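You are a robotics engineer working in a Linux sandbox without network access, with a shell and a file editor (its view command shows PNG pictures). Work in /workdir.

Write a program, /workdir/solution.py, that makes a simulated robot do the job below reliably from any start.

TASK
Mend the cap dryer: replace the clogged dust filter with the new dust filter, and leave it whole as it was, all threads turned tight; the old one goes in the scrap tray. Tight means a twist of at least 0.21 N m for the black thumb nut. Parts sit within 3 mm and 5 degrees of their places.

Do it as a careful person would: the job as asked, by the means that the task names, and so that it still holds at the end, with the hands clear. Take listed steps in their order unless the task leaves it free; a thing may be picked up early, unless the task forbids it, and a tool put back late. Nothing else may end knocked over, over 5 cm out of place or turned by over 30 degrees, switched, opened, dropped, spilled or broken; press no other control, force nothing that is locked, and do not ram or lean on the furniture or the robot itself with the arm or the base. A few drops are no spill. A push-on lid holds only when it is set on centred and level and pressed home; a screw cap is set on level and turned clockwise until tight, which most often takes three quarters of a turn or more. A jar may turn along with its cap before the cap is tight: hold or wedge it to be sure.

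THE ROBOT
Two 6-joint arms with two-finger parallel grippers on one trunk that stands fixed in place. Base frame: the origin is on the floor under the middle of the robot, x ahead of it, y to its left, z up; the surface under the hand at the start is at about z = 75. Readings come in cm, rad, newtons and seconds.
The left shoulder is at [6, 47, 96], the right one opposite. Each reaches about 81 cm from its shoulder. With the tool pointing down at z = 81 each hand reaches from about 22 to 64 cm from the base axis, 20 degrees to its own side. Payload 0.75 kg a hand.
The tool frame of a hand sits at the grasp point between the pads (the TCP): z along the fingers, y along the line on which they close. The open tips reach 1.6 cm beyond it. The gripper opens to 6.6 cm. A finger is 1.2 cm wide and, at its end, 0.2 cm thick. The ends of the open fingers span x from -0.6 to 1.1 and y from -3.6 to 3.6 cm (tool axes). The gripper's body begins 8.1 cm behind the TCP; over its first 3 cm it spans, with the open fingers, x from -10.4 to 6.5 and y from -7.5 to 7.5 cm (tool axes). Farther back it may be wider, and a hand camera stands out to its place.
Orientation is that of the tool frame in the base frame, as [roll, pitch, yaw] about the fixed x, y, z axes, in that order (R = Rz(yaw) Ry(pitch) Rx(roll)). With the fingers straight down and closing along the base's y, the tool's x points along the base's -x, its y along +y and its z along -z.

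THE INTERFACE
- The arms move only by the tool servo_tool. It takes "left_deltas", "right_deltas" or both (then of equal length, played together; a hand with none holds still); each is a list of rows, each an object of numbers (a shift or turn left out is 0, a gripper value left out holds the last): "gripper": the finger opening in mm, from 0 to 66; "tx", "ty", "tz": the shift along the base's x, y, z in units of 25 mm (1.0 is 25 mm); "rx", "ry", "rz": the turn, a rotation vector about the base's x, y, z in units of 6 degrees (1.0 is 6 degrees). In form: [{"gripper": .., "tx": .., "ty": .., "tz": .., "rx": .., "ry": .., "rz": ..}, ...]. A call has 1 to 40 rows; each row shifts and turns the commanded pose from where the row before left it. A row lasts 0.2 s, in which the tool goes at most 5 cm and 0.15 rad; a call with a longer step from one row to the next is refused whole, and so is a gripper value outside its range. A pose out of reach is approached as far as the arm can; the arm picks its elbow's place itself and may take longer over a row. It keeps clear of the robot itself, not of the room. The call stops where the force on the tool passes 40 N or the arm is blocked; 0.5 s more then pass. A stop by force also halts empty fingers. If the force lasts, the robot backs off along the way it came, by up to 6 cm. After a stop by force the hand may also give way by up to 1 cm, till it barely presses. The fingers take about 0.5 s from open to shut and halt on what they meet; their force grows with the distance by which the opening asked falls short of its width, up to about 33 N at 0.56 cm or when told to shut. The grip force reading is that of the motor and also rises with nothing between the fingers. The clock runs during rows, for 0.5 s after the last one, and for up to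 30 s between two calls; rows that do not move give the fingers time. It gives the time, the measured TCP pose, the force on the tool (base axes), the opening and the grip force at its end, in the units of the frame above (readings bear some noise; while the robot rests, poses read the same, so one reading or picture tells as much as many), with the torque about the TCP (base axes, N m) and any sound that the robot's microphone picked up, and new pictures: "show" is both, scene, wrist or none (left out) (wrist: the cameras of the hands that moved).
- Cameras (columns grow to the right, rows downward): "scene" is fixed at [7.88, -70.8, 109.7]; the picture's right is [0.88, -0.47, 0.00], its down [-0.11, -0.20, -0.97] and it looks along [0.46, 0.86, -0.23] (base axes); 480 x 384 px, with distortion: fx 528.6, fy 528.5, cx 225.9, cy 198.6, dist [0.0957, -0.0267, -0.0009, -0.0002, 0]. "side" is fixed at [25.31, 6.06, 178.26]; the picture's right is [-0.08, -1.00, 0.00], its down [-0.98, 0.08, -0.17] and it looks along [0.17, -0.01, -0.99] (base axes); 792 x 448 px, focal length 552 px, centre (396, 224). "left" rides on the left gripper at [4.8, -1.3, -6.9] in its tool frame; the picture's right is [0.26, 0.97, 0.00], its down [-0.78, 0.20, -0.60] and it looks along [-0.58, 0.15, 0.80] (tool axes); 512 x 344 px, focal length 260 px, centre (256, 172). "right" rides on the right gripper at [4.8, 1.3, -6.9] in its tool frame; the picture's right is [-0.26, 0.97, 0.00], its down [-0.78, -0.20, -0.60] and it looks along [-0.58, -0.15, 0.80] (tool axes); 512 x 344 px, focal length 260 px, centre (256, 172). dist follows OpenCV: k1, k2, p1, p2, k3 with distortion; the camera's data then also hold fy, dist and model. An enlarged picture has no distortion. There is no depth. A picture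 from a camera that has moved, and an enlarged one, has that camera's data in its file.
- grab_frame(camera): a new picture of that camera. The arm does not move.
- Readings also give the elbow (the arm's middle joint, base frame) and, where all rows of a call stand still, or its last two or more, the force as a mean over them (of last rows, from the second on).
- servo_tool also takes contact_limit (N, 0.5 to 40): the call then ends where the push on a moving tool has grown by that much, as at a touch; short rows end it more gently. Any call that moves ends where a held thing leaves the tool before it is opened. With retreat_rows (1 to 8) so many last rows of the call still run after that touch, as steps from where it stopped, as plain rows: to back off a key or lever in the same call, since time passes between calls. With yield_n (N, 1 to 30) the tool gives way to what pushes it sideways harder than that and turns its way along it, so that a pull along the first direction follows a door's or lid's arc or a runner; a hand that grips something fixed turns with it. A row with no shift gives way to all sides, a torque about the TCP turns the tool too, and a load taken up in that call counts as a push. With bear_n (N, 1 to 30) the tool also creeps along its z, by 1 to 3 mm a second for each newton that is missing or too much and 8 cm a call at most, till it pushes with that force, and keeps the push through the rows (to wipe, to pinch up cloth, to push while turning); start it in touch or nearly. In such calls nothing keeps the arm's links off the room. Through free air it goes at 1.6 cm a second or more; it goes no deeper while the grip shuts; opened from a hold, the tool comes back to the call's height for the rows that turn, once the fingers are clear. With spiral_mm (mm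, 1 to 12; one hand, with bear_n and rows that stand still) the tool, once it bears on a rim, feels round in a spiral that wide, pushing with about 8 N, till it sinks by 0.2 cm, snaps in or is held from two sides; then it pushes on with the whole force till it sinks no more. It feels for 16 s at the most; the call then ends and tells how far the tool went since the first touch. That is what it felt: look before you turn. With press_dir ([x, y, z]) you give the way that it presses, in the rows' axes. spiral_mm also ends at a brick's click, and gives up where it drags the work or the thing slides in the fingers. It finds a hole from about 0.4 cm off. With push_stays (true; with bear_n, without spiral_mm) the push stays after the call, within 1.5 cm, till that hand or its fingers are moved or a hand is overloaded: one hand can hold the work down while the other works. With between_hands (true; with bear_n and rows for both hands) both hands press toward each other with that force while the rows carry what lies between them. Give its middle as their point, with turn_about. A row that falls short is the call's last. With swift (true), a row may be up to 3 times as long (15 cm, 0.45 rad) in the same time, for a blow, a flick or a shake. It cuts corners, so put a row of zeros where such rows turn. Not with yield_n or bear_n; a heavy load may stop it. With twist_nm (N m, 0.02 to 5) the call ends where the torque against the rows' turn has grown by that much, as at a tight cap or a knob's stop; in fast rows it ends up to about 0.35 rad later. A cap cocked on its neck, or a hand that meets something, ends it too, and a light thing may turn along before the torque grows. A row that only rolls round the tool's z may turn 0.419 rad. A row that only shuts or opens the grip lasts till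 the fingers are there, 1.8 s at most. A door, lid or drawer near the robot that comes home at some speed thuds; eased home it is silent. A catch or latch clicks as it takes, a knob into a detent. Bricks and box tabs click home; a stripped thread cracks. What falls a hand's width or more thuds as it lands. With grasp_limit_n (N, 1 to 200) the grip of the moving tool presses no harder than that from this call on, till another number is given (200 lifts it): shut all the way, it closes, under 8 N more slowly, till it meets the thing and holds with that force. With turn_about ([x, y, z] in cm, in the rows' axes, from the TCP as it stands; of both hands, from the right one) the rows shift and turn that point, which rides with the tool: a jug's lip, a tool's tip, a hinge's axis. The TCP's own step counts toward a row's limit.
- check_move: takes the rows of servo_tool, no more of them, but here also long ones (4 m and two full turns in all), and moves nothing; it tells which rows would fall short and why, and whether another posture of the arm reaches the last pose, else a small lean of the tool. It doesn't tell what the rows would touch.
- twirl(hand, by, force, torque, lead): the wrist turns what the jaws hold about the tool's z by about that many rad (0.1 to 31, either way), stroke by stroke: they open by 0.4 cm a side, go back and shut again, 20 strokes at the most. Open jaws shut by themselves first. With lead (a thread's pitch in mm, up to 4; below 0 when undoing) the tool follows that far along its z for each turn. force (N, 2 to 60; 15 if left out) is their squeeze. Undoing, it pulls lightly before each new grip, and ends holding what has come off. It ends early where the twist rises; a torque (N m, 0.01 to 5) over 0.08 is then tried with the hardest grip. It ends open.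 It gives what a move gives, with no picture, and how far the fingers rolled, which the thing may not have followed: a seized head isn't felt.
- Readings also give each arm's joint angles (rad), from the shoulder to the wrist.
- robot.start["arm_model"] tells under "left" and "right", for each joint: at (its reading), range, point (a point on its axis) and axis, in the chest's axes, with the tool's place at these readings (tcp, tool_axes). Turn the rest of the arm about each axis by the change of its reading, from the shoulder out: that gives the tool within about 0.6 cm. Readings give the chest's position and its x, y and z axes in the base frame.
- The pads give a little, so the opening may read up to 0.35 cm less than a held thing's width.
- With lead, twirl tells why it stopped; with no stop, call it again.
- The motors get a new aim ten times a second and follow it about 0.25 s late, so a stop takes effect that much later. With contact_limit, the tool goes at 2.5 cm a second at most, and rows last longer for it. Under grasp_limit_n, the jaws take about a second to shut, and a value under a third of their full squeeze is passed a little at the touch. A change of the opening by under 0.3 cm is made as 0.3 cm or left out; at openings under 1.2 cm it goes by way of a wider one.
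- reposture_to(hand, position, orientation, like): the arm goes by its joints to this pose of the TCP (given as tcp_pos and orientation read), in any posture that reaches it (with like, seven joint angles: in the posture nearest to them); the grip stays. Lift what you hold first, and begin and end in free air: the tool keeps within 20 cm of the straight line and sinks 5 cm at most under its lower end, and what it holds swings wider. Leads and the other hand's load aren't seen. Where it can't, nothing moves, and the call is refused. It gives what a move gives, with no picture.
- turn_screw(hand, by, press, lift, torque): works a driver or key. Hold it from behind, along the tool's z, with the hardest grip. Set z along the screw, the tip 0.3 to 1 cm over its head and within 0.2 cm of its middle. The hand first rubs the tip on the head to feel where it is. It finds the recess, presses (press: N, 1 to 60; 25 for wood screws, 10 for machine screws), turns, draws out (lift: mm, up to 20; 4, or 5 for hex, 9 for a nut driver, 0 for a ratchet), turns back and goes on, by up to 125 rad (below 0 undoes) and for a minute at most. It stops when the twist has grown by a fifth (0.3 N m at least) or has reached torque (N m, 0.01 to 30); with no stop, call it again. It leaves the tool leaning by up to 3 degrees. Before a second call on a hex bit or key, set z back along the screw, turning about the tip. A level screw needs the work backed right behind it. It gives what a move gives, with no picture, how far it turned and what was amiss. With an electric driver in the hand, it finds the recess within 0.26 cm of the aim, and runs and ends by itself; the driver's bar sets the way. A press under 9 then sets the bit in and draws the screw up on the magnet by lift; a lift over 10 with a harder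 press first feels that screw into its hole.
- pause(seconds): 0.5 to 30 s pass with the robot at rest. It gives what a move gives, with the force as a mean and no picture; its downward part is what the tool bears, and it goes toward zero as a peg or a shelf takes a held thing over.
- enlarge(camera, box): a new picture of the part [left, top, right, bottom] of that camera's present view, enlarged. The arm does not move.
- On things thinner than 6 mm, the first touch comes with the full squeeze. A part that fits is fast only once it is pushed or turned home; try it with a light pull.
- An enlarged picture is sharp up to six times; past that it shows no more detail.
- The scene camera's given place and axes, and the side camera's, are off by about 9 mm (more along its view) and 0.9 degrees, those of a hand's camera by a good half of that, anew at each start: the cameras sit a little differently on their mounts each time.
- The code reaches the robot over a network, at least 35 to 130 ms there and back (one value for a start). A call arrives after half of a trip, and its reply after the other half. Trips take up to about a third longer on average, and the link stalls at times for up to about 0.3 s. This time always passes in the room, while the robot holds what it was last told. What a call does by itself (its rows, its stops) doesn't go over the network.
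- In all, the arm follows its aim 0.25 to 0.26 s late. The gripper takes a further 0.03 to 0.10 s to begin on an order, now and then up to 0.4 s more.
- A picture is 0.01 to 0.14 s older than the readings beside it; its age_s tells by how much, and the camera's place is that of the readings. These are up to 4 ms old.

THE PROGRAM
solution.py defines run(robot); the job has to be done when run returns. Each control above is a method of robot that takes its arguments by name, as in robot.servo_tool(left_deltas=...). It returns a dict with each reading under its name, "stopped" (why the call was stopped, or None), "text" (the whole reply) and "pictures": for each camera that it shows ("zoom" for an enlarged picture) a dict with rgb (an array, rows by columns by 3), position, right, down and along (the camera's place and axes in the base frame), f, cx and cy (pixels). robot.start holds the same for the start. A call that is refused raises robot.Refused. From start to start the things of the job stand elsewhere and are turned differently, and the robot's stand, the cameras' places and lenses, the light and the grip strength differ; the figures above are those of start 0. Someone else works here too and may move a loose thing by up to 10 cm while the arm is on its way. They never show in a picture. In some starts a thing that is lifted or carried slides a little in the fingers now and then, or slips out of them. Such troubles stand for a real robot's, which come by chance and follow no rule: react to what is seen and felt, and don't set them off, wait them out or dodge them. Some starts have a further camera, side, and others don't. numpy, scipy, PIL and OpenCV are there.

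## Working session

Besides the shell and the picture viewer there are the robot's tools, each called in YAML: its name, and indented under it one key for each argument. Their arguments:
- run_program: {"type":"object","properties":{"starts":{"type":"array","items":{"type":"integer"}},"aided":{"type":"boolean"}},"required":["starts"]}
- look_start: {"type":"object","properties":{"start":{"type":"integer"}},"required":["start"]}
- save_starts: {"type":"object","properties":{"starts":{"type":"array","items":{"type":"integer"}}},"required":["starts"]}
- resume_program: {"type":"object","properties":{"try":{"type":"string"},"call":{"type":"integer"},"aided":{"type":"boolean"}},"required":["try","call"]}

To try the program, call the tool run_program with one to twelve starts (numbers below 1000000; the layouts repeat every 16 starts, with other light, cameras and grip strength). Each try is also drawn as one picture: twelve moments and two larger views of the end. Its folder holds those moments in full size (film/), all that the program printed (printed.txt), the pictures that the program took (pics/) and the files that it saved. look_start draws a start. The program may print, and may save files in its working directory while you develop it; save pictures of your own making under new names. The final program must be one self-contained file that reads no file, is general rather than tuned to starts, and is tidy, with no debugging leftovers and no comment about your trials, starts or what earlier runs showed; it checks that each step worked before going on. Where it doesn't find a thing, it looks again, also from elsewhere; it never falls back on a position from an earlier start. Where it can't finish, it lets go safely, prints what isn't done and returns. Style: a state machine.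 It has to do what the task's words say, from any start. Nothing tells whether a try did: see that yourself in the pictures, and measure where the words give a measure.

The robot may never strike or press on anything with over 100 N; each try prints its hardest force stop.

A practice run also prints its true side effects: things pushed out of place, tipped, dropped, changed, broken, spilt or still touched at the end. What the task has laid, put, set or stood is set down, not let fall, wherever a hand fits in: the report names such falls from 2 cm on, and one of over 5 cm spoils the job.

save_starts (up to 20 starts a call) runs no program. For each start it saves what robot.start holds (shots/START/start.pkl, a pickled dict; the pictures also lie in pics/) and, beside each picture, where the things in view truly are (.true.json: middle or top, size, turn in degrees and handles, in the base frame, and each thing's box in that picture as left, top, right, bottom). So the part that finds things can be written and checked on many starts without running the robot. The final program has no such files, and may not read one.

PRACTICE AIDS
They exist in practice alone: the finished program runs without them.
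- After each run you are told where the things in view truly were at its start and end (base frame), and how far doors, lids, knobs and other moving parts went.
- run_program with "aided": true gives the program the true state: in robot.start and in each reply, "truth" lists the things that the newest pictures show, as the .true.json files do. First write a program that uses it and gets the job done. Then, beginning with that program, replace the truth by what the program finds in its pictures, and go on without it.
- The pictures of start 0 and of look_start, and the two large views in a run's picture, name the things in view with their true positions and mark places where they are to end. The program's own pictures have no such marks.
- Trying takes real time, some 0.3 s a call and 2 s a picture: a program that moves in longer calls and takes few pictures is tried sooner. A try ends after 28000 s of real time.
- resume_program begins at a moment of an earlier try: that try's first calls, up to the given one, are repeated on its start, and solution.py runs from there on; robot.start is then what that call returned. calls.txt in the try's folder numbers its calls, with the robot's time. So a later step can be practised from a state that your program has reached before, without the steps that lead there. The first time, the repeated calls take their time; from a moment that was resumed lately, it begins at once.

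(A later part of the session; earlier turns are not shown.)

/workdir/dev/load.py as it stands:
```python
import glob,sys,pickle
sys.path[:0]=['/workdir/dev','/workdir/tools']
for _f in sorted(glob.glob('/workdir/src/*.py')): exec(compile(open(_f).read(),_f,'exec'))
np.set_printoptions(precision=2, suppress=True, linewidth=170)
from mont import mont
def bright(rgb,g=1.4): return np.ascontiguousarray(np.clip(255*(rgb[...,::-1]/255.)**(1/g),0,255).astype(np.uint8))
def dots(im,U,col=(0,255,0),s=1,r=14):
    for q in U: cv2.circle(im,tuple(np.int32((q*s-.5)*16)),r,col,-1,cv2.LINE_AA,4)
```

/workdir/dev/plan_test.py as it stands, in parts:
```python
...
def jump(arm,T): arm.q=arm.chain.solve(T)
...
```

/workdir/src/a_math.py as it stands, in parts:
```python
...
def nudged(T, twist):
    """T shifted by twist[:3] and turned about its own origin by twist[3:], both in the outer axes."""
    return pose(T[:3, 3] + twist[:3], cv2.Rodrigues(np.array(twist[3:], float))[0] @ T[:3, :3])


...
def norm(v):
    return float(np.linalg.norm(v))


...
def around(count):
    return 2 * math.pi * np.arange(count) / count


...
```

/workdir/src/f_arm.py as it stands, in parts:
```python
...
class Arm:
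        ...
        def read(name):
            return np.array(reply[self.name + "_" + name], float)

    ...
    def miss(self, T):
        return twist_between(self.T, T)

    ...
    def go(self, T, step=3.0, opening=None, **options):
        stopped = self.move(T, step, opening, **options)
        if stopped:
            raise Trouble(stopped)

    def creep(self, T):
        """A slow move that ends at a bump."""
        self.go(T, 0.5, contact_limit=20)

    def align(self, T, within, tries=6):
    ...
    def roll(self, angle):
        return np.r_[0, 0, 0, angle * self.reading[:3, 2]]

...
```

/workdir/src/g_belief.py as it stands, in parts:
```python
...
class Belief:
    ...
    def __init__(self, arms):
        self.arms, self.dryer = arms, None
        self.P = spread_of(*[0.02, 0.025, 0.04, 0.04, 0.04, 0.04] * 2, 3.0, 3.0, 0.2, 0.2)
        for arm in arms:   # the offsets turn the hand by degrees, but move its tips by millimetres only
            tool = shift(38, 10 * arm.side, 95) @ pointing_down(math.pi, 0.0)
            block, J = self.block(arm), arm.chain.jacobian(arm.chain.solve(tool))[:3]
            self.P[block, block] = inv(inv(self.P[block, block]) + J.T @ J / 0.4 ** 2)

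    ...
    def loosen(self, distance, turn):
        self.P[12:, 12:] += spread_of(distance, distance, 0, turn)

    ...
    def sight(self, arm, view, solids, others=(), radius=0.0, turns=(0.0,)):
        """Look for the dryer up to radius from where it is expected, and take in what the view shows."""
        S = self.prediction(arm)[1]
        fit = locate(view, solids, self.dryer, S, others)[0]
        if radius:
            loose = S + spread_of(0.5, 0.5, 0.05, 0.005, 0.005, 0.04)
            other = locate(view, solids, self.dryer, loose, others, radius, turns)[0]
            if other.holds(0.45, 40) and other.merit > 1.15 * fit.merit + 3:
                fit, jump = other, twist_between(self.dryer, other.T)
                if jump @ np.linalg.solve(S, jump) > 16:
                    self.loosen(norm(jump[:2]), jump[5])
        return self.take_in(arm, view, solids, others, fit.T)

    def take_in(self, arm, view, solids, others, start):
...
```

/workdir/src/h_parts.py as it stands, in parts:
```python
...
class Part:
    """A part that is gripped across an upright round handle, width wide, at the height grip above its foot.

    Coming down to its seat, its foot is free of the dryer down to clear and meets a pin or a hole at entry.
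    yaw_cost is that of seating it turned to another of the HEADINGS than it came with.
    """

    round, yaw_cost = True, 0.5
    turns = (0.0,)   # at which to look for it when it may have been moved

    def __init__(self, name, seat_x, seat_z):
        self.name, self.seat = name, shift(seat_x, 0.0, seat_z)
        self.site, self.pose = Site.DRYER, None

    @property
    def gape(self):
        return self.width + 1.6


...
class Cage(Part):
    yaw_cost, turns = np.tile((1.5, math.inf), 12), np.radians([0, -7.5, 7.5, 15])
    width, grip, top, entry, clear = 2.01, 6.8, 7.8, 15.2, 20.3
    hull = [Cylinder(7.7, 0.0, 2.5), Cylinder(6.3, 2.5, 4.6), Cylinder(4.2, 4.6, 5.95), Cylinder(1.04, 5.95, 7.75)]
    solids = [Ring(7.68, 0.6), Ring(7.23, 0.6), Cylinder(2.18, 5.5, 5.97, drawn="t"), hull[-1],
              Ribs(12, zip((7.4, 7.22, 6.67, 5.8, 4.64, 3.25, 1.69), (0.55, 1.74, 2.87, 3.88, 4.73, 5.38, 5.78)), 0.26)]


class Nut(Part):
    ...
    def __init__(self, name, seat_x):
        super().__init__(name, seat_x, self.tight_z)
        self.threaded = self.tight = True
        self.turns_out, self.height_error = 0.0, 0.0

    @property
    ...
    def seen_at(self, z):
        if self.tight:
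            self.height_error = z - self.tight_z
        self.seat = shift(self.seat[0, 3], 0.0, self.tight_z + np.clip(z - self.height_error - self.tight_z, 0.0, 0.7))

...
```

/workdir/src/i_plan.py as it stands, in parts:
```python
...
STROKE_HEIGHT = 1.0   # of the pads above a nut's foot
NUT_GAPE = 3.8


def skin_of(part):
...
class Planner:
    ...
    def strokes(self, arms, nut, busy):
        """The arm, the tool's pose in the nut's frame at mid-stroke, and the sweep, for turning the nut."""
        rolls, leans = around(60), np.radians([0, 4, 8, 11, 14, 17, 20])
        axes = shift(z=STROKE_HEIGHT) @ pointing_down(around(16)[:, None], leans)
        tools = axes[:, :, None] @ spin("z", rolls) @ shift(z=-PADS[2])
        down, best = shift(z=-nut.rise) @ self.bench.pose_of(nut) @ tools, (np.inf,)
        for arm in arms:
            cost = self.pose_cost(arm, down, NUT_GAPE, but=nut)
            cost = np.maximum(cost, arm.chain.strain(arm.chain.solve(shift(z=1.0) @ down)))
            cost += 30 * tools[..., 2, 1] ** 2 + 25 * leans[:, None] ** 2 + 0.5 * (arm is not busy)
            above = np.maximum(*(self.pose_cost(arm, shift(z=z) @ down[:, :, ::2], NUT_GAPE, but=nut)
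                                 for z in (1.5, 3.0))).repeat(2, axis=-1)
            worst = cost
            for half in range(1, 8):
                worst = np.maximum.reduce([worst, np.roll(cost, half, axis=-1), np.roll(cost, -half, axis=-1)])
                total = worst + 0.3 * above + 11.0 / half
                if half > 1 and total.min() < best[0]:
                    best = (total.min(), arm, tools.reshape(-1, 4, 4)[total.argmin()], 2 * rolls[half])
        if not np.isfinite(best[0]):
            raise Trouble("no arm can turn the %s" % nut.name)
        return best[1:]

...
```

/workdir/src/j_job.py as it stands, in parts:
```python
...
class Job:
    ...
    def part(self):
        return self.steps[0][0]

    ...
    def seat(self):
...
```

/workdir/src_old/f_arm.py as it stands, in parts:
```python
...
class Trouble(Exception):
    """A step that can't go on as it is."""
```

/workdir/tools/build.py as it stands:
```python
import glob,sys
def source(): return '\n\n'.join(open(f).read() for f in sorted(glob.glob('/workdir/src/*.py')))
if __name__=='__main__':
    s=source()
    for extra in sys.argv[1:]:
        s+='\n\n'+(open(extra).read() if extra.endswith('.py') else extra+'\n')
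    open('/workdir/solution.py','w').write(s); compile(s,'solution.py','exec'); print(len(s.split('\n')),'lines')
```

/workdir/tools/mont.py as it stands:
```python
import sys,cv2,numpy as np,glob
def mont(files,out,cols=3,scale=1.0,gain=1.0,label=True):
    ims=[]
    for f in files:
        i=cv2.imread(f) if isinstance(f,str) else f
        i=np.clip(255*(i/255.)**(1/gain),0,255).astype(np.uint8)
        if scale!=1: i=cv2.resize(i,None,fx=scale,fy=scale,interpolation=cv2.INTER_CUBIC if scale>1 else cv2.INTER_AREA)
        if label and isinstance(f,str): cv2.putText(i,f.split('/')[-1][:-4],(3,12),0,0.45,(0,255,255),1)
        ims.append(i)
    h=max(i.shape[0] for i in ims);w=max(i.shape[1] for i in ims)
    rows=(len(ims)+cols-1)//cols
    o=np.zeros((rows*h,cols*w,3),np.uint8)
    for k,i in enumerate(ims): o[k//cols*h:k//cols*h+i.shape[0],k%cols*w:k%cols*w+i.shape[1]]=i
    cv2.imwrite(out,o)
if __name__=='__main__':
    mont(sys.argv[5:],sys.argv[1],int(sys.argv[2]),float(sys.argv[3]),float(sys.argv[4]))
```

```bash
cd /workdir && cat > tools/lg.sh <<'E'
#!/bin/bash
# usage: lg.sh RUN [n0 [n1]] ; compact log
awk -v a=${2:-0} -v b=${3:-99999} '{ if ($0 ~ /^[0-9]+ t=/) n=$1+0; if (n>=a && n<=b) print }' /workdir/runs/$1/log.txt | cut -c1-${W:-175} | sed 's/ off \[.*//' | grep -v "${X:-^    [0-9]* sight ok\|^    bear 3}"
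E
chmod +x tools/lg.sh; tools/lg.sh 034_start3 964 1200; echo; tools/lg.sh 034_start4 698 830 | cut -c1-130
```

```text
964 t=1832 real=1557 CHOOSE first thumb nut [([40.3, -3.1, 82.5], -57.0, 0), ([32.6, -17.6, 83.1], -150.0, 0), ([36.5, -10.3, 81.5], -118.0, 0)]
964 t=1832 real=1557 SCREW first thumb nut 
    strokes right lean 14 sweep 1.26
    wind [0.85] out 5.97 rise 0.69 nut-axis [ 0.03  0.08 -0.01] [ 0.03  0.08 -0.01] true [32.6, -17.6, 83.1] 136.0 
    wind [0.85] out 5.74 rise 0.70 nut-axis [-0.24  0.01 -0.15] [ 0.02  0.02 -0.01] true [32.6, -17.6, 83.0] 46.0 
    wind [0.85] out 5.50 rise 0.67 nut-axis [-0.05 -0.01 -0.07] [-0.05 -0.01 -0.07] true [32.6, -17.6, 83.0] -45.0 
    wind [0.85] out 5.27 rise 0.65 nut-axis [-0.19 -0.04 -0.23] [ 0.08 -0.01  0.07] true [32.6, -17.7, 83.0] -135.0 
    wind [0.85] out 5.04 rise 0.63 nut-axis [0.15 0.05 0.11] [ 0.01  0.01 -0.11] true [32.6, -17.6, 83.0] 135.0 
    wind [0.85] out 4.81 rise 0.60 nut-axis [-0.15 -0.14 -0.36] [0.08 0.13 0.16] true [32.5, -17.7, 82.9] 45.0 
    wind [0.85] out 4.57 rise 0.61 nut-axis [0.15 0.02 0.23] [ 0.01 -0.03 -0.06] true [32.5, -17.7, 82.9] -45.0 
    wind [0.85] out 4.34 rise 0.57 nut-axis [-0.05 -0.07 -0.22] [-0.02 -0.09  0.02] true [32.5, -17.7, 82.9] -135.0 
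    wind [0.85] out 4.11 rise 0.55 nut-axis [-0.06 -0.03  0.01] [-0.06 -0.03  0.01] true [32.5, -17.7, 82.9] 135.0 
    wind [0.85] out 3.88 rise 0.51 nut-axis [-0.13  0.01 -0.05] [ 0.03 -0.06 -0.03] true [32.5, -17.7, 82.8] 46.0 
    wind [0.85] out 3.64 rise 0.48 nut-axis [ 0.03  0.03 -0.04] [ 0.03  0.03 -0.04] true [32.5, -17.7, 82.8] -46.0 
    wind [1.26] out 3.28 rise 0.49 nut-axis [ 0.06 -0.07  0.06] [ 0.06 -0.07  0.06] true [32.5, -17.7, 82.8] -167.0 
    wind [1.26] out 2.92 rise 0.44 nut-axis [-0.24 -0.09 -0.17] [-0.03  0.06 -0.06] true [32.5, -17.7, 82.8] 63.0 
    wind [1.26] out 2.56 rise 0.43 nut-axis [-0.16  0.18 -0.14] [ 0.04 -0.03 -0.05] true [32.5, -17.8, 82.7] -73.0 
    wind [1.26] out 2.20 rise 0.37 nut-axis [ 0.04 -0.04 -0.13] [0.09 0.   0.09] true [32.5, -17.8, 82.7] 147.0 
    wind [1.26] out 1.83 rise 0.36 nut-axis [-0.02  0.08  0.06] [-0.02  0.08  0.06] true [32.5, -17.8, 82.6] 16.0 
    wind [1.26] out 1.47 rise 0.31 nut-axis [-0.11  0.02 -0.03] [ 0.02 -0.07 -0.02] true [32.4, -17.8, 82.6] -118.0 
    wind [1.26] out 1.11 rise 0.28 nut-axis [ 0.02 -0.05  0.  ] [ 0.02 -0.05  0.  ] true [32.4, -17.8, 82.6] 104.0 
    wind [1.26] out 0.75 rise 0.24 nut-axis [ 0.03 -0.03 -0.02] [ 0.03 -0.03 -0.02] true [32.4, -17.9, 82.5] -25.0 
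    wind [1.26] out 0.39 rise 0.21 nut-axis [ 0.04  0.04 -0.01] [ 0.04  0.04 -0.01] true [32.4, -17.9, 82.5] -147.0 
    wind [1.26] out 0.03 rise 0.16 nut-axis [ 0.05  0.06 -0.02] [ 0.05  0.06 -0.02] true [32.2, -18.1, 82.5] -174.0 
    ! call 1074 stopped in row 25 (right hand): the torque grew by the amount asked; the commanded pose is now the measured one []
    wind [ 1.26 16.  ] out 0.03 rise 0.19 nut-axis [-0.16 -0.02 -0.07] [0.03 0.08 0.08] true [31.9, -19.0, 82.5] 176.0 stopped in row 25 (right hand): the torque grew by the a
1075 t=2121 real=1783 TIGHTEN first thumb nut 
    wrench () 0.35067284751903227
1089 t=2137 real=1797 CHOOSE first thumb nut [([39.9, -4.6, 82.5], -58.0, 0), ([31.9, -19.0, 82.5], 175.0, 0), ([35.9, -11.8, 81.5], -119.0, 0)]
1089 t=2137 real=1797 CHOOSE dome cage [([49.4, 14.7, 79.7], -44.0, 0), ([35.9, -11.8, 81.5], -119.0, 0)]
1089 t=2137 real=1797 PLAN dome cage 
1090 t=2143 real=1801 APPROACH dome cage left -> DRYER lean 35
    1093 find_loose 0.84/298 [-0.06 -0.26 -0.15] [ 0.1 -0.   0.4] at [49.49 14.42 75.65] tilt 0.1 1.7s
    1096 find_loose 0.90/414 [-0.02 -0.05 -0.1 ] [0. 0. 0.] at [49.47 14.37 75.7 ] tilt 0.0 1.4s
1096 t=2154 real=1810 GRASP dome cage 
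    1101 find_loose 0.88/409 [ 0.01  0.02 -0.08] [ 0.1 -0.  -0.1] at [49.48 14.39 75.72] tilt 0.1 0.9s
1103 t=2162 real=1816 LIFT dome cage 
    1107 inspect_hold 0.85/369 [-0.03  0.05  0.  ] [0.  0.  0.4] at [49.35 14.38 78.12] tilt 0.3 0.9s
1107 t=2166 real=1820 CARRY dome cage 
1110 t=2176 real=1826 SEAT dome cage 
    1112 inspect_hold 0.87/379 [-0.01  0.    0.02] [-0.   0.  -0.1] at [ 25.32 -12.29  97.2 ] tilt 0.2 0.9s
    ! call 1115 stopped in row 5 (left hand): the force on the tool changed by as much as was asked; the commanded pose now lies on the row's line, as far along as the tool go
1115 t=2185 real=1834 RECOVER dome cage !!!!!! stopped in row 5 (left hand): the force on the tool changed by as much as was asked; the commanded pose now lies on the row's li
    1118 inspect_hold 0.87/365 [-0.   -0.01 -0.01] [-0.1  0.  -0. ] at [ 36.3  -12.37  96.78] tilt 0.7 0.9s
1118 t=2187 real=1837 CARRY dome cage 
1119 t=2191 real=1840 SEAT dome cage 
    1121 inspect_hold 0.86/375 [-0.    0.    0.01] [ 0.   0.1 -0.1] at [ 24.78 -12.39  96.89] tilt 0.2 1.0s
    ! call 1124 stopped in row 5 (left hand): the force on the tool changed by as much as was asked; the commanded pose now lies on the row's line, as far along as the tool go
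1124 t=2200 real=1849 RECOVER dome cage !!!!!! stopped in row 5 (left hand): the force on the tool changed by as much as was asked; the commanded pose now lies on the row's li
    1127 inspect_hold 0.87/369 [-0.   -0.01 -0.01] [-0.  0. -0.] at [ 36.14 -12.4   97.08] tilt 0.5 0.8s
1127 t=2203 real=1852 CARRY dome cage 
1128 t=2207 real=1855 SEAT dome cage 
    1130 inspect_hold 0.84/347 [ 0.13 -0.13  0.01] [-1.2 -1.2 -0. ] at [ 25.06 -12.3   96.75] tilt 1.6 1.0s
    ! call 1134 stopped in row 5 (left hand): the force on the tool changed by as much as was asked; the commanded pose now lies on the row's line, as far along as the tool go
1134 t=2216 real=1863 RECOVER dome cage !!!!!! stopped in row 5 (left hand): the force on the tool changed by as much as was asked; the commanded pose now lies on the row's li
    1137 inspect_hold 0.84/347 [-0.   -0.01 -0.01] [-0.1  0.  -0. ] at [ 36.08 -12.04  95.6 ] tilt 0.5 0.8s
1137 t=2219 real=1866 CARRY dome cage 
1140 t=2234 real=1875 SET_DOWN dome cage 
    1142 inspect_hold 0.84/346 [-0.01  0.   -0.01] [ 0.   0.  -0.1] at [40.88 10.94 78.41] tilt 0.2 0.8s
    pressed [ 0.28 -0.29 -0.81] [-0.8 -0.3  0.3] part in dryer [22.38  6.64 -0.31] F [-6.9  4.8  6.2] 4.5s
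1145 t=2242 real=1882 RELEASE dome cage 
    1150 find_loose 0.89/333 [-0.83  0.41 -0.37] [ 0.6  0.3 -0.3] at [40.39 10.97 75.43] tilt 0.7 1.2s
1150 t=2247 real=1887 CHOOSE dome cage [([40.3, 10.9, 79.7], 180.0, 0), ([35.9, -11.8, 81.5], -119.0, 0)]
1150 t=2247 real=1887 PLAN dome cage 
1151 t=2254 real=1891 APPROACH dome cage right -> DRYER lean 30
    1155 find_loose 0.91/344 [ 0.62 -0.78 -0.25] [-0.6 -0.9 -0.4] at [41.01 10.19 75.55] tilt 1.1 1.6s
    1158 find_loose 0.92/438 [-0.01  0.02 -0.23] [-0.6 -0.9  0. ] at [41.   10.22 75.57] tilt 1.0 1.3s
1158 t=2269 real=1901 GRASP dome cage 
    1162 find_loose 0.91/413 [-0.07  0.01 -0.27] [-0.5 -0.8  0.1] at [40.93 10.23 75.53] tilt 0.9 1.2s
1165 t=2278 real=1907 LIFT dome cage 
    1170 inspect_hold 0.89/352 [-0.08  0.    0.02] [-0.1  0.   0.2] at [40.78 10.45 77.87] tilt 0.7 0.8s
1170 t=2282 real=1912 CARRY dome cage 
1173 t=2292 real=1918 SEAT dome cage 
    1175 inspect_hold 0.87/344 [ 0.01 -0.    0.  ] [ 0.  -0.  -0.1] at [ 28.16 -20.22  97.03] tilt 0.3 1.1s
    1181 inspect_hold 0.82/328 [ 0.01  0.   -0.  ] [ 0.  -0.1 -0. ] at [ 36.01 -12.33  91.36] tilt 0.1 1.0s
    pressed [ 0.08  0.   -0.65] [ 0.9 -0.8 -0.4] part in dryer [ 0.26 -0.11 14.95] F [7.9 3.9 7.9] 4.5s
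    ! call 1188 stopped in row 8 (right hand): it sank and bears again, or is held from two sides; the commanded pose is now the measured one []
    bear 4.0 4 t: 2321.7
    pressed [-0.29 -0.33 -1.6 ] [ 1.8 -0.4 -0.3] part in dryer [ 0.07  0.04 13.38] F [-2.  -2.2 -1.1] 7.5s
1188 t=2322 real=1946 RELEASE dome cage 
    1193 sits_right 0.81/308 [-0.01 -0.   -0.01] [ 0.  -0.  -0.1] at [ 36.02 -12.41  89.14] tilt 0.1 1.0s
1193 t=2326 real=1952 CHOOSE dome cage [([35.8, -12.1, 93.1], -120.0, 0), ([35.9, -11.8, 81.5], -119.0, 0)]
1193 t=2326 real=1952 FINISH  
The new dust filter is in, the dryer is whole with both nuts tight, and the old filter is in the tray.

698 t=1302 real=1080 CHOOSE second thumb nut [([35.7, 18.2, 83.1], -126.0, 0), ([23.6, 16.9, 76.5], -74.0, 0), ([33.4, 10.3, 81.5]
698 t=1302 real=1080 SCREW second thumb nut 
    strokes left lean 11 sweep 1.47
    wind [0.85] out 5.97 rise 0.45 nut-axis [ 0.13 -0.25  0.12] [-0.02  0.03 -0.09] true [35.7, 18.2, 83.1] 165.0 
    wind [1.47] out 5.54 rise 0.46 nut-axis [ 0.04  0.18 -0.03] [-0.04 -0.12  0.08] true [35.6, 18.3, 83.0] 18.0 
    wind [1.47] out 5.11 rise 0.42 nut-axis [-0.09  0.04 -0.  ] [-0.03 -0.02  0.09] true [35.6, 18.3, 83.0] -151.0 
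    wind [1.47] out 4.68 rise 0.42 nut-axis [-0.05  0.17 -0.03] [0.02 0.01 0.06] true [35.5, 18.3, 82.9] 64.0 
    wind [1.47] out 4.25 rise 0.37 nut-axis [-0.13  0.08  0.06] [-0.06 -0.05 -0.05] true [35.3, 18.4, 82.9] -107.0 
    wind [1.47] out 3.83 rise 0.31 nut-axis [-0.13  0.15 -0.19] [ 0.03 -0.01  0.06] true [35.2, 18.5, 82.9] 109.0 
    wind [1.47] out 3.40 rise 0.30 nut-axis [0.01 0.12 0.14] [ 0.08 -0.22  0.25] true [35.1, 18.5, 82.8] -60.0 
    wind [1.47] out 2.97 rise 0.24 nut-axis [-0.12  0.02  0.19] [-0.07 -0.14  0.09] true [35.0, 18.6, 82.8] 154.0 
    wind [1.47] out 2.54 rise 0.20 nut-axis [-0.17  0.18  0.03] [ 0.15 -0.19  0.16] true [34.6, 18.8, 82.7] -18.0 
    wind [1.47] out 2.11 rise 0.16 nut-axis [-0.1   0.4   0.13] [0.06 0.04 0.06] true [34.4, 18.9, 82.7] -180.0 
    wind [1.47] out 1.68 rise 0.11 nut-axis [0.01 0.18 0.  ] [ 0.08 -0.02  0.08] true [34.1, 19.0, 82.6] 29.0 
    wind [1.47] out 1.25 rise 0.07 nut-axis [-0.01  0.11  0.06] [-0.05 -0.08  0.02] true [34.0, 19.1, 82.6] -113.0 
    wind [1.47] out 0.83 rise 0.06 nut-axis [-0.05  0.09  0.03] [ 0.02 -0.05 -0.02] true [33.8, 19.2, 82.5] 75.0 
    wind [1.47] out 0.40 rise 0.00 nut-axis [0.06 0.18 0.02] [-0.04 -0.03 -0.02] true [33.6, 19.3, 82.5] -86.0 
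    wind [ 1.47 16.  ] out -0.03 rise 0.00 nut-axis [-0.13  0.13  0.06] [ 0.02 -0.08 -0.07] true [33.4, 19.6, 82.5] -136.0 
    wind [ 1.47 16.  ] out -0.46 rise 0.00 nut-axis [-0.24 -0.06 -0.06] [ 0.06 -0.01 -0.02] true [33.5, 19.9, 82.5] -138.0 
    wind [ 1.47 16.  ] out -0.89 rise 0.00 nut-axis [-0.29  0.19 -0.15] [ 0.09 -0.18  0.14] true [33.3, 20.1, 82.5] -139.0 
    wind [ 1.47 16.  ] out -1.32 rise 0.00 nut-axis [-0.02  0.07  0.15] [ 0.09  0.01 -0.04] true [33.2, 20.3, 82.5] -140.0 
    ! call 810 stopped in row 19 (left hand): the torque grew by the amount asked; the commanded pose is now the measured one []
    wind [ 1.47 16.  ] out -1.32 rise 0.00 nut-axis [-0.03  0.16 -0.07] [ 0.07 -0.02  0.1 ] true [33.2, 20.6, 82.5] -141.0 stopped
811 t=1577 real=1318 TIGHTEN second thumb nut 
    wrench () 0.3869849302463071
829 t=1600 real=1338 CHOOSE second thumb nut [([33.4, 20.8, 82.5], -144.0, 0), ([23.7, 17.1, 76.5], -74.0, 0), ([32.0, 12.7, 81.5]
829 t=1600 real=1338 CHOOSE first thumb nut [([33.4, 20.8, 82.5], -144.0, 0), ([23.7, 17.1, 76.5], -74.0, 0), ([32.0, 12.7, 81.5],
829 t=1600 real=1338 PLAN first thumb nut 
829 t=1600 real=1342 APPROACH first thumb nut left -> DRYER lean 5
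    834 find_loose 0.89/59 [ 0.49 -0.66  0.02] [-0.5  0.3  0. ] at [23.82 16.15 75.82] tilt 0.6 0.5s
    837 find_loose 0.95/74 [-0.05  0.04  0.01] [-0.6 -0.4  0. ] at [23.77 16.19 75.81] tilt 0.7 0.5s
```

```bash
cd /workdir && awk '$1>=1108 && $1<=1120' runs/034_start3/rows.txt | cut -c1-260; echo; awk '$1>=964 && $1<=985' runs/034_start3/rows.txt | cut -c1-200; echo;  awk '$1>=1075 && $1<=1089' runs/034_start3/rows.txt | cut -c1-200
```

```text
1108 2170.5 l 11 [-0.73  0.54 20.89 -0.42  0.75  1.6 ]   | [48.94, 14.24, 108.71] F [-10.3, 12.8, -7.3] M [-0.05, -0.15, -0.09] w 2.04 q [0.88, 0.599, 0.0, 0.735, -0.66, 1.677, -1.817] 
1109 2174.7 l 18 [-23.94 -25.89  -3.42   2.26   3.52 -75.1 ]   | [24.79, -11.67, 105.11] F [-4.1, 17.0, -6.9] M [-0.14, -0.11, -0.01] w 2.04 q [1.379, 0.67, 0.0, 0.703, -0.386, 1.314, -2.517] 
1110 2175.7 l 1 [ 0.45  0.73  1.01 -2.73 -1.09  0.42]   | [25.11, -11.37, 104.72] F [3.9, -21.8, 5.4] M [0.22, 0.09, 0.06] w 2.04 q [1.374, 0.625, 0.0, 0.805, -0.396, 1.237, -2.492] 
1111 2176.6 l 1 [0. 0. 0. 0. 0. 0.]   | [25.1, -11.39, 104.83] F [4.0, -21.1, 4.5] M [0.23, 0.04, 0.09] w 2.04 q [1.374, 0.621, 0.0, 0.81, -0.396, 1.234, -2.492] 
1113 2182.1 l 11 [10.72  0.16 -2.7   2.03  0.91  0.36]   | [35.9, -10.88, 103.29] F [-8.5, 18.9, -5.6] M [-0.16, -0.13, -0.03] w 2.04 q [1.176, 0.819, 0.0, 0.496, -0.286, 1.295, -2.712] 
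1114 2183.1 l 1 [-0.43 -0.3   0.21  0.39 -0.29 -0.59]   | [35.68, -11.03, 103.52] F [-7.3, 17.6, -5.8] M [-0.13, -0.12, 0.0] w 2.04 q [1.182, 0.85, 0.0, 0.426, -0.284, 1.34, -2.73] 
1115 2184.8 l 9 [ 0.01 -0.05 -2.88 -1.39 -1.   -0.55]  {'contact_limit': 20} | [35.74, -11.31, 100.82] F [7.8, -18.8, 4.2] M [0.21, 0.09, 0.08] w 2.04 q [1.182, 0.82, 0.0, 0.572, -0.291, 1.232, -2.705] stopped in row 5 (left hand): the force on the tool change
1116 2186.6 l 6 [-0.05  0.04  1.89  0.55  0.53  0.31]  {'contact_limit': 20} | [35.77, -11.13, 104.15] F [-4.3, 11.6, -3.1] M [-0.12, -0.16, -0.03] w 2.04 q [1.182, 0.859, 0.0, 0.393, -0.288, 1.351, -2.728] 
1117 2187.4 l 1 [0. 0. 0. 0. 0. 0.]   | [35.77, -11.14, 104.17] F [-1.1, 3.0, 2.0] M [-0.07, -0.16, 0.02] w 2.04 q [1.182, 0.859, 0.0, 0.393, -0.288, 1.351, -2.728] 
1119 2191.0 l 6 [-11.08   0.05   2.06  -1.16  -1.04  -0.43]   | [24.47, -11.48, 104.54] F [2.7, -21.2, 3.3] M [0.03, 0.06, 0.03] w 2.04 q [1.388, 0.625, 0.0, 0.81, -0.407, 1.241, -2.489] 
1120 2191.8 l 1 [0. 0. 0. 0. 0. 0.]   | [24.49, -11.45, 104.54] F [4.5, -20.6, 3.7] M [-0.01, 0.09, 0.02] w 2.04 q [1.388, 0.625, 0.0, 0.812, -0.408, 1.241, -2.487] 

965 1841.2 r 2 [-0.04 -0.02  4.84  0.01  0.02  0.07] 38.0  | [32.08, -17.45, 92.36] F [0.5, 0.9, -5.7] M [0.18, -0.08, -0.06] w 3.85 q [0.864, 0.129, 0.0, 1.883, -0.037, 1.002, -2.618] 
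966 1849.8 r 40 [   0.27   -0.33   -0.14   28.03   45.37 -249.95] 38.0  | [32.59, -17.53, 92.69] F [6.3, 6.6, -2.0] M [-0.09, -0.04, 0.03] w 3.85 q [0.752, 0.115, 0.0, 1.902, 0.206, 0.972, 1.593] 
967 1851.7 r 5 [  0.12  -0.03   0.03   2.54   8.27 -30.85] 38.0  | [32.64, -17.63, 92.75] F [6.8, 6.2, -1.9] M [-0.07, 0.14, 0.0] w 3.85 q [0.738, 0.101, 0.0, 1.927, 0.237, 0.944, 2.124] 
968 1852.7 r 2 [-0.29 -0.16 -5.26 -1.69 -0.84  0.54] 38.0  | [32.56, -17.77, 88.4] F [1.6, 0.3, 4.2] M [-0.04, 0.2, 0.04] w 3.85 q [0.752, 0.161, 0.0, 2.011, 0.227, 0.784, 2.107] 
969 1853.5 r 1 [0. 0. 0. 0. 0. 0.]   | [32.55, -17.77, 88.35] F [0.6, 1.0, 3.6] M [-0.18, 0.26, 0.01] w 3.85 q [0.754, 0.161, 0.0, 2.011, 0.225, 0.782, 2.107] 
971 1856.2 r 3 [ 0.08 -0.01 -2.06  0.08  0.14 -0.36]   | [32.48, -17.71, 86.36] F [0.9, 0.7, 3.8] M [-0.16, 0.13, 0.07] w 3.85 q [0.752, 0.202, 0.0, 2.035, 0.25, 0.723, 2.075] 
972 1857.1 r 1 [0. 0. 0. 0. 0. 0.]   | [32.47, -17.72, 86.31] F [0.4, 0.6, 3.0] M [-0.17, 0.17, 0.07] w 3.85 q [0.752, 0.202, 0.0, 2.035, 0.251, 0.723, 2.075] 
974 1859.1 r 1 [ 0.09  0.1  -0.49 -0.19 -0.12 -0.57]   | [32.61, -17.82, 85.69] F [-2.0, -1.1, 2.6] M [-0.09, 0.2, 0.01] w 3.85 q [0.754, 0.218, 0.0, 2.037, 0.237, 0.709, 2.107] 
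975 1859.9 r 1 [ 0.22  0.29  1.08  1.32 -1.23  0.64]   | [32.63, -17.65, 85.95] F [4.8, 5.0, -3.3] M [-0.1, 0.07, 0.04] w 3.85 q [0.754, 0.213, 0.0, 2.037, 0.246, 0.703, 2.08] 
976 1861.5 r 3 [-0.27 -0.28 -2.21 -1.14  1.24 -0.21]  {'contact_limit': 20} | [32.64, -17.7, 84.68] F [2.6, 0.6, 3.7] M [-0.17, 0.15, 0.07] w 3.85 q [0.754, 0.239, 0.0, 2.049, 0.255, 0.663, 2.077] 
977 1862.3 r 1 [0. 0. 0. 0. 0. 0.]   | [32.63, -17.71, 84.66] F [1.1, 1.3, 3.8] M [-0.17, 0.11, 0.1] w 3.85 q [0.754, 0.239, 0.0, 2.051, 0.255, 0.663, 2.077] 
979 1865.2 r 5 [-0.1  -0.03 -0.12 -0.99 -5.44 23.95]   | [32.24, -17.89, 84.31] F [-4.9, -4.4, 1.2] M [0.15, -0.22, -0.1] w 3.85 q [0.754, 0.248, 0.0, 2.051, 0.264, 0.681, 1.646] 
980 1866.1 r 1 [ 0.48  0.38  1.12  1.22 -2.03  0.21]   | [32.53, -17.8, 84.54] F [1.5, 1.0, -5.2] M [-0.05, 0.15, -0.01] w 3.85 q [0.754, 0.243, 0.0, 2.051, 0.257, 0.67, 1.635] 
981 1867.0 r 1 [-0.13 -0.08 -0.75 -0.64  1.05 -0.48]   | [32.55, -17.77, 84.56] F [-5.1, -4.6, -0.3] M [0.02, -0.16, 0.01] w 3.85 q [0.754, 0.243, 0.0, 2.051, 0.258, 0.668, 1.644] 
982 1867.8 r 1 [0. 0. 0. 0. 0. 0.]   | [32.56, -17.76, 84.57] F [-4.8, -4.8, 0.2] M [0.06, -0.16, 0.02] w 3.85 q [0.754, 0.243, 0.0, 2.049, 0.258, 0.668, 1.644] 
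984 1876.7 r 21 [ 0.02 -0.03  0.31  0.21 -0.38  0.15] 38.0 {'grasp_limit_n': 8.0} | [32.59, -17.52, 84.7] F [4.9, 4.3, -0.9] M [-0.18, 0.21, 0.08] w 3.81 q [0.759, 0.241, 0.0, 2.044, 0.253, 0.668, 1.6
985 1877.5 r 1 [0. 0. 0. 0. 0. 0.]   | [32.59, -17.53, 84.7] F [4.2, 4.0, -0.4] M [-0.17, 0.2, 0.11] w 3.81 q [0.759, 0.241, 0.0, 2.046, 0.253, 0.668, 1.653] 

1075 2120.7 r 1 [0. 0. 0. 0. 0. 0.] 38.0 {'grasp_limit_n': 40.0} | [32.21, -18.51, 83.92] F [-1.5, -0.5, 0.5] M [-0.03, -0.07, 0.05] w 3.81 q [0.742, 0.241, 0.0, 2.079, 0.276, 0.651, 1.531] 
1076 2121.5 r 1 [0. 0. 0. 0. 0. 0.]   | [32.22, -18.48, 83.91] F [-0.7, 0.6, -0.1] M [-0.03, -0.03, 0.07] w 3.81 q [0.742, 0.241, 0.0, 2.079, 0.276, 0.651, 1.531] 
1078 2124.7 r 2 [ -0.17  -0.55   0.48   0.83   2.03 -10.74]   | [31.91, -18.8, 83.93] F [8.1, 6.4, -4.1] M [-0.09, 0.18, 0.02] w 3.81 q [0.742, 0.229, 0.0, 2.098, 0.278, 0.642, 1.709] 
1079 2125.6 r 1 [ 0.01 -0.31  0.02 -0.05  0.09 -0.54]   | [31.94, -19.07, 84.06] F [7.8, 6.4, -3.6] M [-0.07, 0.26, 0.03] w 3.81 q [0.737, 0.222, 0.0, 2.105, 0.276, 0.642, 1.717] 
1080 2126.4 r 1 [-0.08 -0.4  -0.84 -0.71  0.83  0.23]   | [32.12, -19.4, 83.94] F [1.2, 2.0, 2.7] M [-0.03, -0.14, 0.01] w 3.81 q [0.726, 0.22, 0.0, 2.11, 0.283, 0.637, 1.698] 
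1081 2127.3 r 1 [-0.01  0.16  0.09 -0.04 -0.05  0.19]   | [32.1, -19.4, 83.93] F [1.5, 2.0, 1.9] M [0.07, -0.1, 0.02] w 3.81 q [0.726, 0.222, 0.0, 2.112, 0.283, 0.637, 1.698] 
1082 2128.3 r 2 [ 0.    0.    0.    0.2   1.7  -6.66]   | [32.13, -19.51, 83.89] F [0.3, -0.4, 1.3] M [0.04, 0.03, -0.01] w 3.81 q [0.726, 0.222, 0.0, 2.112, 0.272, 0.637, 1.824] 
1083 2129.3 r 1 [0. 0. 0. 0. 0. 0.] 0.0 {'grasp_limit_n': 40.0} | [32.04, -19.48, 83.88] F [-0.2, -0.2, 1.7] M [-0.02, 0.0, 0.05] w 2.59 q [0.728, 0.222, 0.0, 2.112, 0.274, 0.639, 1.824] 
1084 2130.2 r 1 [ 0.    0.    0.    0.09  0.69 -2.78]   | [32.04, -19.48, 83.88] F [1.7, -1.0, 4.2] M [-0.15, 0.25, 0.45] w 2.59 q [0.728, 0.222, 0.0, 2.112, 0.272, 0.639, 1.829] 
1085 2131.2 r 1 [0. 0. 0. 0. 0. 0.] 38.0 {'grasp_limit_n': 40.0} | [32.04, -19.48, 83.88] F [1.2, 0.0, 1.5] M [-0.13, 0.19, 0.08] w 3.81 q [0.73, 0.222, 0.0, 2.112, 0.271, 0.639, 1.883] 
1086 2132.1 r 1 [0. 0. 0. 0. 0. 0.]   | [32.03, -19.49, 83.87] F [1.0, 0.9, 1.0] M [-0.14, 0.19, 0.11] w 3.81 q [0.73, 0.222, 0.0, 2.114, 0.271, 0.639, 1.883] 
1088 2135.2 r 2 [-0.06  0.57  0.38  1.11  2.   -9.54]   | [31.75, -19.19, 83.85] F [0.9, -0.7, -1.4] M [-0.12, 0.25, 0.02] w 3.81 q [0.74, 0.222, 0.0, 2.114, 0.271, 0.637, 2.065] 
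1089 2136.8 r 4 [ 0.3   0.12  2.23  0.82 -0.69  0.04]  {'contact_limit': 20} | [31.85, -19.0, 85.5] F [0.3, -0.1, -6.7] M [0.12, -0.26, -0.01] w 3.81 q [0.738, 0.185, 0.0, 2.096, 0.265, 0.681, 2.073] 
```

```bash
cd /workdir && cat dev/plan_test.py dev/off.py; ls shots | head -30 | tr '\n' ' '
```

```text
exec(open('/workdir/dev/load.py').read())
import json,time,types
def truth(n):
    seen={}
    for f in glob.glob(f'/workdir/shots/{n}/pics/*.true.json'):
        for t in json.load(open(f))['things']: seen[t['name']]=t
    return seen
def setup(n):
    start=pickle.load(open(f'/workdir/shots/{n}/start.pkl','rb')); robot=types.SimpleNamespace(start=start)
    arms=[Arm(robot,'left'),Arm(robot,'right')]; B=Belief(arms); bench=Bench(B); t=truth(n)
    def P(name,dy=0): return upright(*t[name]['centre'][:2],BOARD_TOP,np.radians(t[name]['yaw']+dy))
    B.dryer=P('dryer base'); bench.board=P('cap dryer board',90); bench.tray=P('scrap tray'); bench.fresh.pose=P('dust filter'); bench.fresh.site=Site.BOARD
    return arms,bench,Planner(bench)
def lean(T): return np.degrees(np.arccos(-T[2,2]))
def jump(arm,T): arm.q=arm.chain.solve(T)
def draw(bench,name):
    im=np.full((500,800,3),255,np.uint8)
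    def px(p): return np.int32(np.c_[400-8*p[:,1],650-8*p[:,0]])
    for sol,T in [([Box(*BOARD_HALF,-.8,0)],bench.board),(TRAY,bench.tray),([BASE],bench.dryer)]+[(p.hull,bench.pose_of(p)) for p in bench.standing()]:
        for s in sol:
            for u in px(apply(T,s.skin())): cv2.circle(im,tuple(map(int,u)),1,(0,0,0),-1)
    cv2.putText(im,name,(10,30),0,1,(0,0,255),2); cv2.imwrite(f'/workdir/v/plan_{name}.png',im)
def test(n,verbose=True):
    arms,b,pl=setup(n); busy=None; out=[]
    for a in arms: jump(a,shift(28,42*a.side,110)@pointing_down(np.pi,0))
    steps=[(b.cage,Site.BOARD),(b.nuts[0],Site.BOARD),(b.nuts[1],Site.BOARD),(b.hood,Site.BOARD),(b.guard,Site.BOARD),(b.charcoal,Site.BOARD),(b.clogged,Site.TRAY)]+[(p,Site.DRYER) for p in (b.fresh,b.charcoal,b.guard,b.hood,*b.nuts,b.cage)]
    def strokes(part):
        arm,T,sweep=pl.strokes(arms,part,busy); T=b.pose_of(part)@T; q=arm.chain.solve(T)
        w=pl.route(arm,pl.above(arm,T,3,3.8),3.8); jump(arm,pl.above(arm,T,3,3.8))
        print('   strokes',arm.name,'lean %.0f side %.0f sweep %.2f strain %.2f room %.2f way %d'%(lean(T),np.degrees(np.arcsin(T[2,1])),sweep,arm.chain.strain(q),pl.arm_room(arm,q),len(w)),q); return arm
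    for part,site in steps:
        if isinstance(part,Nut) and site is Site.BOARD: busy=strokes(part); part.comes_off()
        while True:
            t0=time.time()
            arm,hold,target,taker=pl.transfer(arms,part,site,busy); busy=arm
            T=b.pose_of(part)@inv(hold); rise=part.clear-part.seat[2,3] if part.site is Site.DRYER else 2.5
            w0=pl.route(arm,pl.above(arm,T,part.top-part.grip+4.5,part.gape),part.gape); jump(arm,shift(z=rise)@T); s0=arm.chain.strain(arm.q); r0=pl.arm_room(arm,arm.chain.solve(T),but=part)
            part.site=Site.HAND
            c,P=pl.placing(arm,part,hold,target,*pl.places(part,target,taker)); G=P@inv(hold); extra=''
            if target is Site.DRYER:
                pk=pl.peek(arm,part,hold,P); over=shift(z=part.clear-part.seat[2,3])@G
                extra='peek %s blur %s over %s'%((pk-over)[:3,3],np.array(pl.blur(arm,part,pk,hold)),np.array(pl.blur(arm,part,over,hold)))
            else: pk=over=shift(z=4 if target is Site.TRAY else 2.5)@G
            w1=pl.route(arm,pk,part.width,part,hold); jump(arm,over)
            print(' %-19s %-5s -> %-5s lean %2.0f strain %.1f %.1f room %.1f %.1f cost %.1f at %s ways %d %d top %.0f %.1fs %s'%(part.name,arm.name,target.name,lean(T),s0,arm.chain.strain(arm.q),r0,pl.arm_room(arm,arm.chain.solve(G)),c,P[:2,3].round(0),len(w0),len(w1),max((W@hold)[2,3] for W in w1)-BOARD_TOP,time.time()-t0,extra))
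            part.site=target; part.pose=P
            if target is site: break
        if isinstance(part,Nut) and site is Site.DRYER: busy=strokes(part); part.seen_at(6.0)
        if part is b.clogged: draw(b,str(n))
if __name__=='__main__':
    for n in map(int,sys.argv[1:]):
        print('LAYOUT',n)
        try: test(n)
        except Trouble as e: print('  !!!!',e)
import sys,glob,json
sys.path[:0]=['/workdir/tools']
import build
exec(compile(build.source()+'\n'+open('/workdir/dev/harness.py').read(),'all','exec'))
from mont import mont
def truth(n):
    seen={}
    for f in glob.glob(f'/workdir/shots/{n%16}/pics/*.true.json'):
        for t in json.load(open(f))['things']: seen[t['name']]=t
    def P(name,dy=0): return upright(*seen[name]['centre'][:2],BOARD_TOP,np.radians(seen[name]['yaw']+dy))
    return dict(dryer=P('dryer base'),board=P('cap dryer board',90),tray=P('scrap tray'),fresh=P('dust filter'))
def views(run): return [(int(f[-8:-4]),)+load(f) for f in sorted(glob.glob(f'/workdir/runs/{run}/v*.pkl'))]
def fresh_view(v):
    w=View(dict(rgb=v.rgb,f=v.f,cx=v.centre[0],cy=v.centre[1]),v.T,v.screens); return w
def diag(v,solids,T,others=(),s=1.5):
    im=cv2.resize(bright(v.rgb,1.5),None,fx=s,fy=s,interpolation=cv2.INTER_CUBIC)
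    rows=v.outline(Placed(solids,T),others); px,nm=v.normals(rows); off,cl=v.nearest_edges(px,nm,2)
    for q,o,c in zip(px,off,cl):
        col=(0,255,0) if abs(o)<1 and c>.2 else (0,0,255) if c>.2 else (255,0,0)
        cv2.circle(im,tuple(np.int32((q*s-.5)*16)),22,col,-1,cv2.LINE_AA,4)
    return im
def sheet(ims,cols=2):
    ims=ims+[0*ims[0]]*(-len(ims)%cols)
    cv2.imwrite('/workdir/v/m.png',np.vstack([np.hstack(ims[k:k+cols]) for k in range(0,len(ims),cols)]))
0 1 10 11 12 13 14 15 2 3 4 5 6 7 8 9 
```

```bash
cd /workdir && cp -r src v/src_034 && python3 - <<'E'
import re
def sub(path, old, new, count=1):
    s=open(path).read()
    assert s.count(old)>=1, (path, old)
    if count==1: assert s.count(old)==1, (path, old, s.count(old))
    open(path,'w').write(s.replace(old,new))
A='src/f_arm.py'; B='src/g_belief.py'; H='src/h_parts.py'; P='src/i_plan.py'; J='src/j_job.py'
sub(A,'''    def creep(self, T):
        """A slow move that ends at a bump."""
        self.go(T, 0.5, contact_limit=20)
''','''    def descend(self, T):
        """Go down slowly in short legs. The soft joints keep a push low, and a leg that falls short tells of it."""
        start, way = self.T, self.miss(T)
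        legs = max(1, math.ceil(norm(way[:3]) / 2.6))
        for k in range(1, legs + 1):
            leg = nudged(start, way * k / legs)
            self.go(leg, 0.5)
            if self.miss(leg)[2] < -1.2:
                raise Trouble("something is under the %s hand" % self.name)
''')
sub(B,'''        self.arms, self.dryer = arms, None
''','''        self.arms, self.dryer = arms, None
        self.home = None   # where the dryer stood before the work on it, or where someone else has put it
''')
sub(B,'''                    self.loosen(norm(jump[:2]), jump[5])
''','''                    self.loosen(norm(jump[:2]), jump[5])
                    self.home = fit.T if norm(jump[:2]) > 2.0 else self.home
''')
sub(H,'''    turns = (0.0,)   # at which to look for it when it may have been moved
''','''    turns = (0.0,)   # at which to look for it when it may have been moved
    leeway = 0.3     # how far beside its seat it may seem to sit
    threaded = False
''')
sub(H,'''    yaw_cost, turns = np.tile((1.5, math.inf), 12), np.radians([0, -7.5, 7.5, 15])
''','''    yaw_cost, turns, leeway = np.tile((1.5, math.inf), 12), np.radians([0, -7.5, 7.5, 15]), 0.17
''')
sub(H,'''        self.turns_out, self.height_error = 0.0, 0.0
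''','''        self.turns_out, self.height_error, self.wound = 0.0, 0.0, False
''')
sub(H,'''        if self.tight:
            self.height_error = z - self.tight_z
''','''        """Take in a measured height. Till the nut is wound, that only tells the error of the view."""
        if not self.wound:
            self.height_error = z - self.seat[2, 3]
''')
sub(P,'''NUT_GAPE = 3.8
''','''NUT_GAPE = 3.8
SWEEP = 0.8           # of one stroke; it turns the eight-sided nut on by one side
''')
sub(P,'''        """The arm, the tool's pose in the nut's frame at mid-stroke, and the sweep, for turning the nut."""
        rolls, leans = around(60), np.radians([0, 4, 8, 11, 14, 17, 20])''','''        """The arm for turning the nut, and its tool's pose in the nut's frame at mid-stroke."""
        rolls, leans = around(64), np.radians([0, 4, 8, 11, 14, 17, 20, 23])
        half = round(SWEEP / 2 / rolls[1])''')
sub(P,'''            worst = cost
            for half in range(1, 8):
                worst = np.maximum.reduce([worst, np.roll(cost, half, axis=-1), np.roll(cost, -half, axis=-1)])
                total = worst + 0.3 * above + 11.0 / half
                if half > 1 and total.min() < best[0]:
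                    best = (total.min(), arm, tools.reshape(-1, 4, 4)[total.argmin()], 2 * rolls[half])
''','''            total = np.max([np.roll(cost, k, axis=-1) for k in range(-half, half + 1)], axis=0) + 0.3 * above
            if total.min() < best[0]:
                best = (total.min(), arm, tools.reshape(-1, 4, 4)[total.argmin()])
''')
sub('dev/plan_test.py',"arm,T,sweep=pl.strokes(arms,part,busy);","arm,T=pl.strokes(arms,part,busy); sweep=.8;")
sub('dev/plan_test.py',"busy=strokes(part); part.seen_at(6.0)","busy=strokes(part); part.wound=True; part.seen_at(6.0)")
E
cat > /tmp/pt.sh <<'E'
cd /workdir; for n in "$@"; do python3 dev/plan_test.py $n > v/plan_$n.txt 2>&1; done
E
(bash /tmp/pt.sh 0 1 2 5 6 7 3 4 & bash /tmp/pt.sh 8 9 10 11 12 13 14 15; wait); grep -h 'LAYOUT\|strokes\|!!!\|Error' v/plan_{0,1,2,3,4,5,6,7,8,9,10,11,12,13,14,15}.txt | cut -c1-75 | awk '/LAYOUT/{printf "\n%s:", $2; next} /strokes/{printf " | %s l%s s%s st%s r%s", substr($2,1,1),$4,$6,$10,$12; next} {printf " %s", $0}'
```

```text
Still running in the background as job /tmp/bash_jobs.1000/5b1dd62e26de (pid 6025).
```

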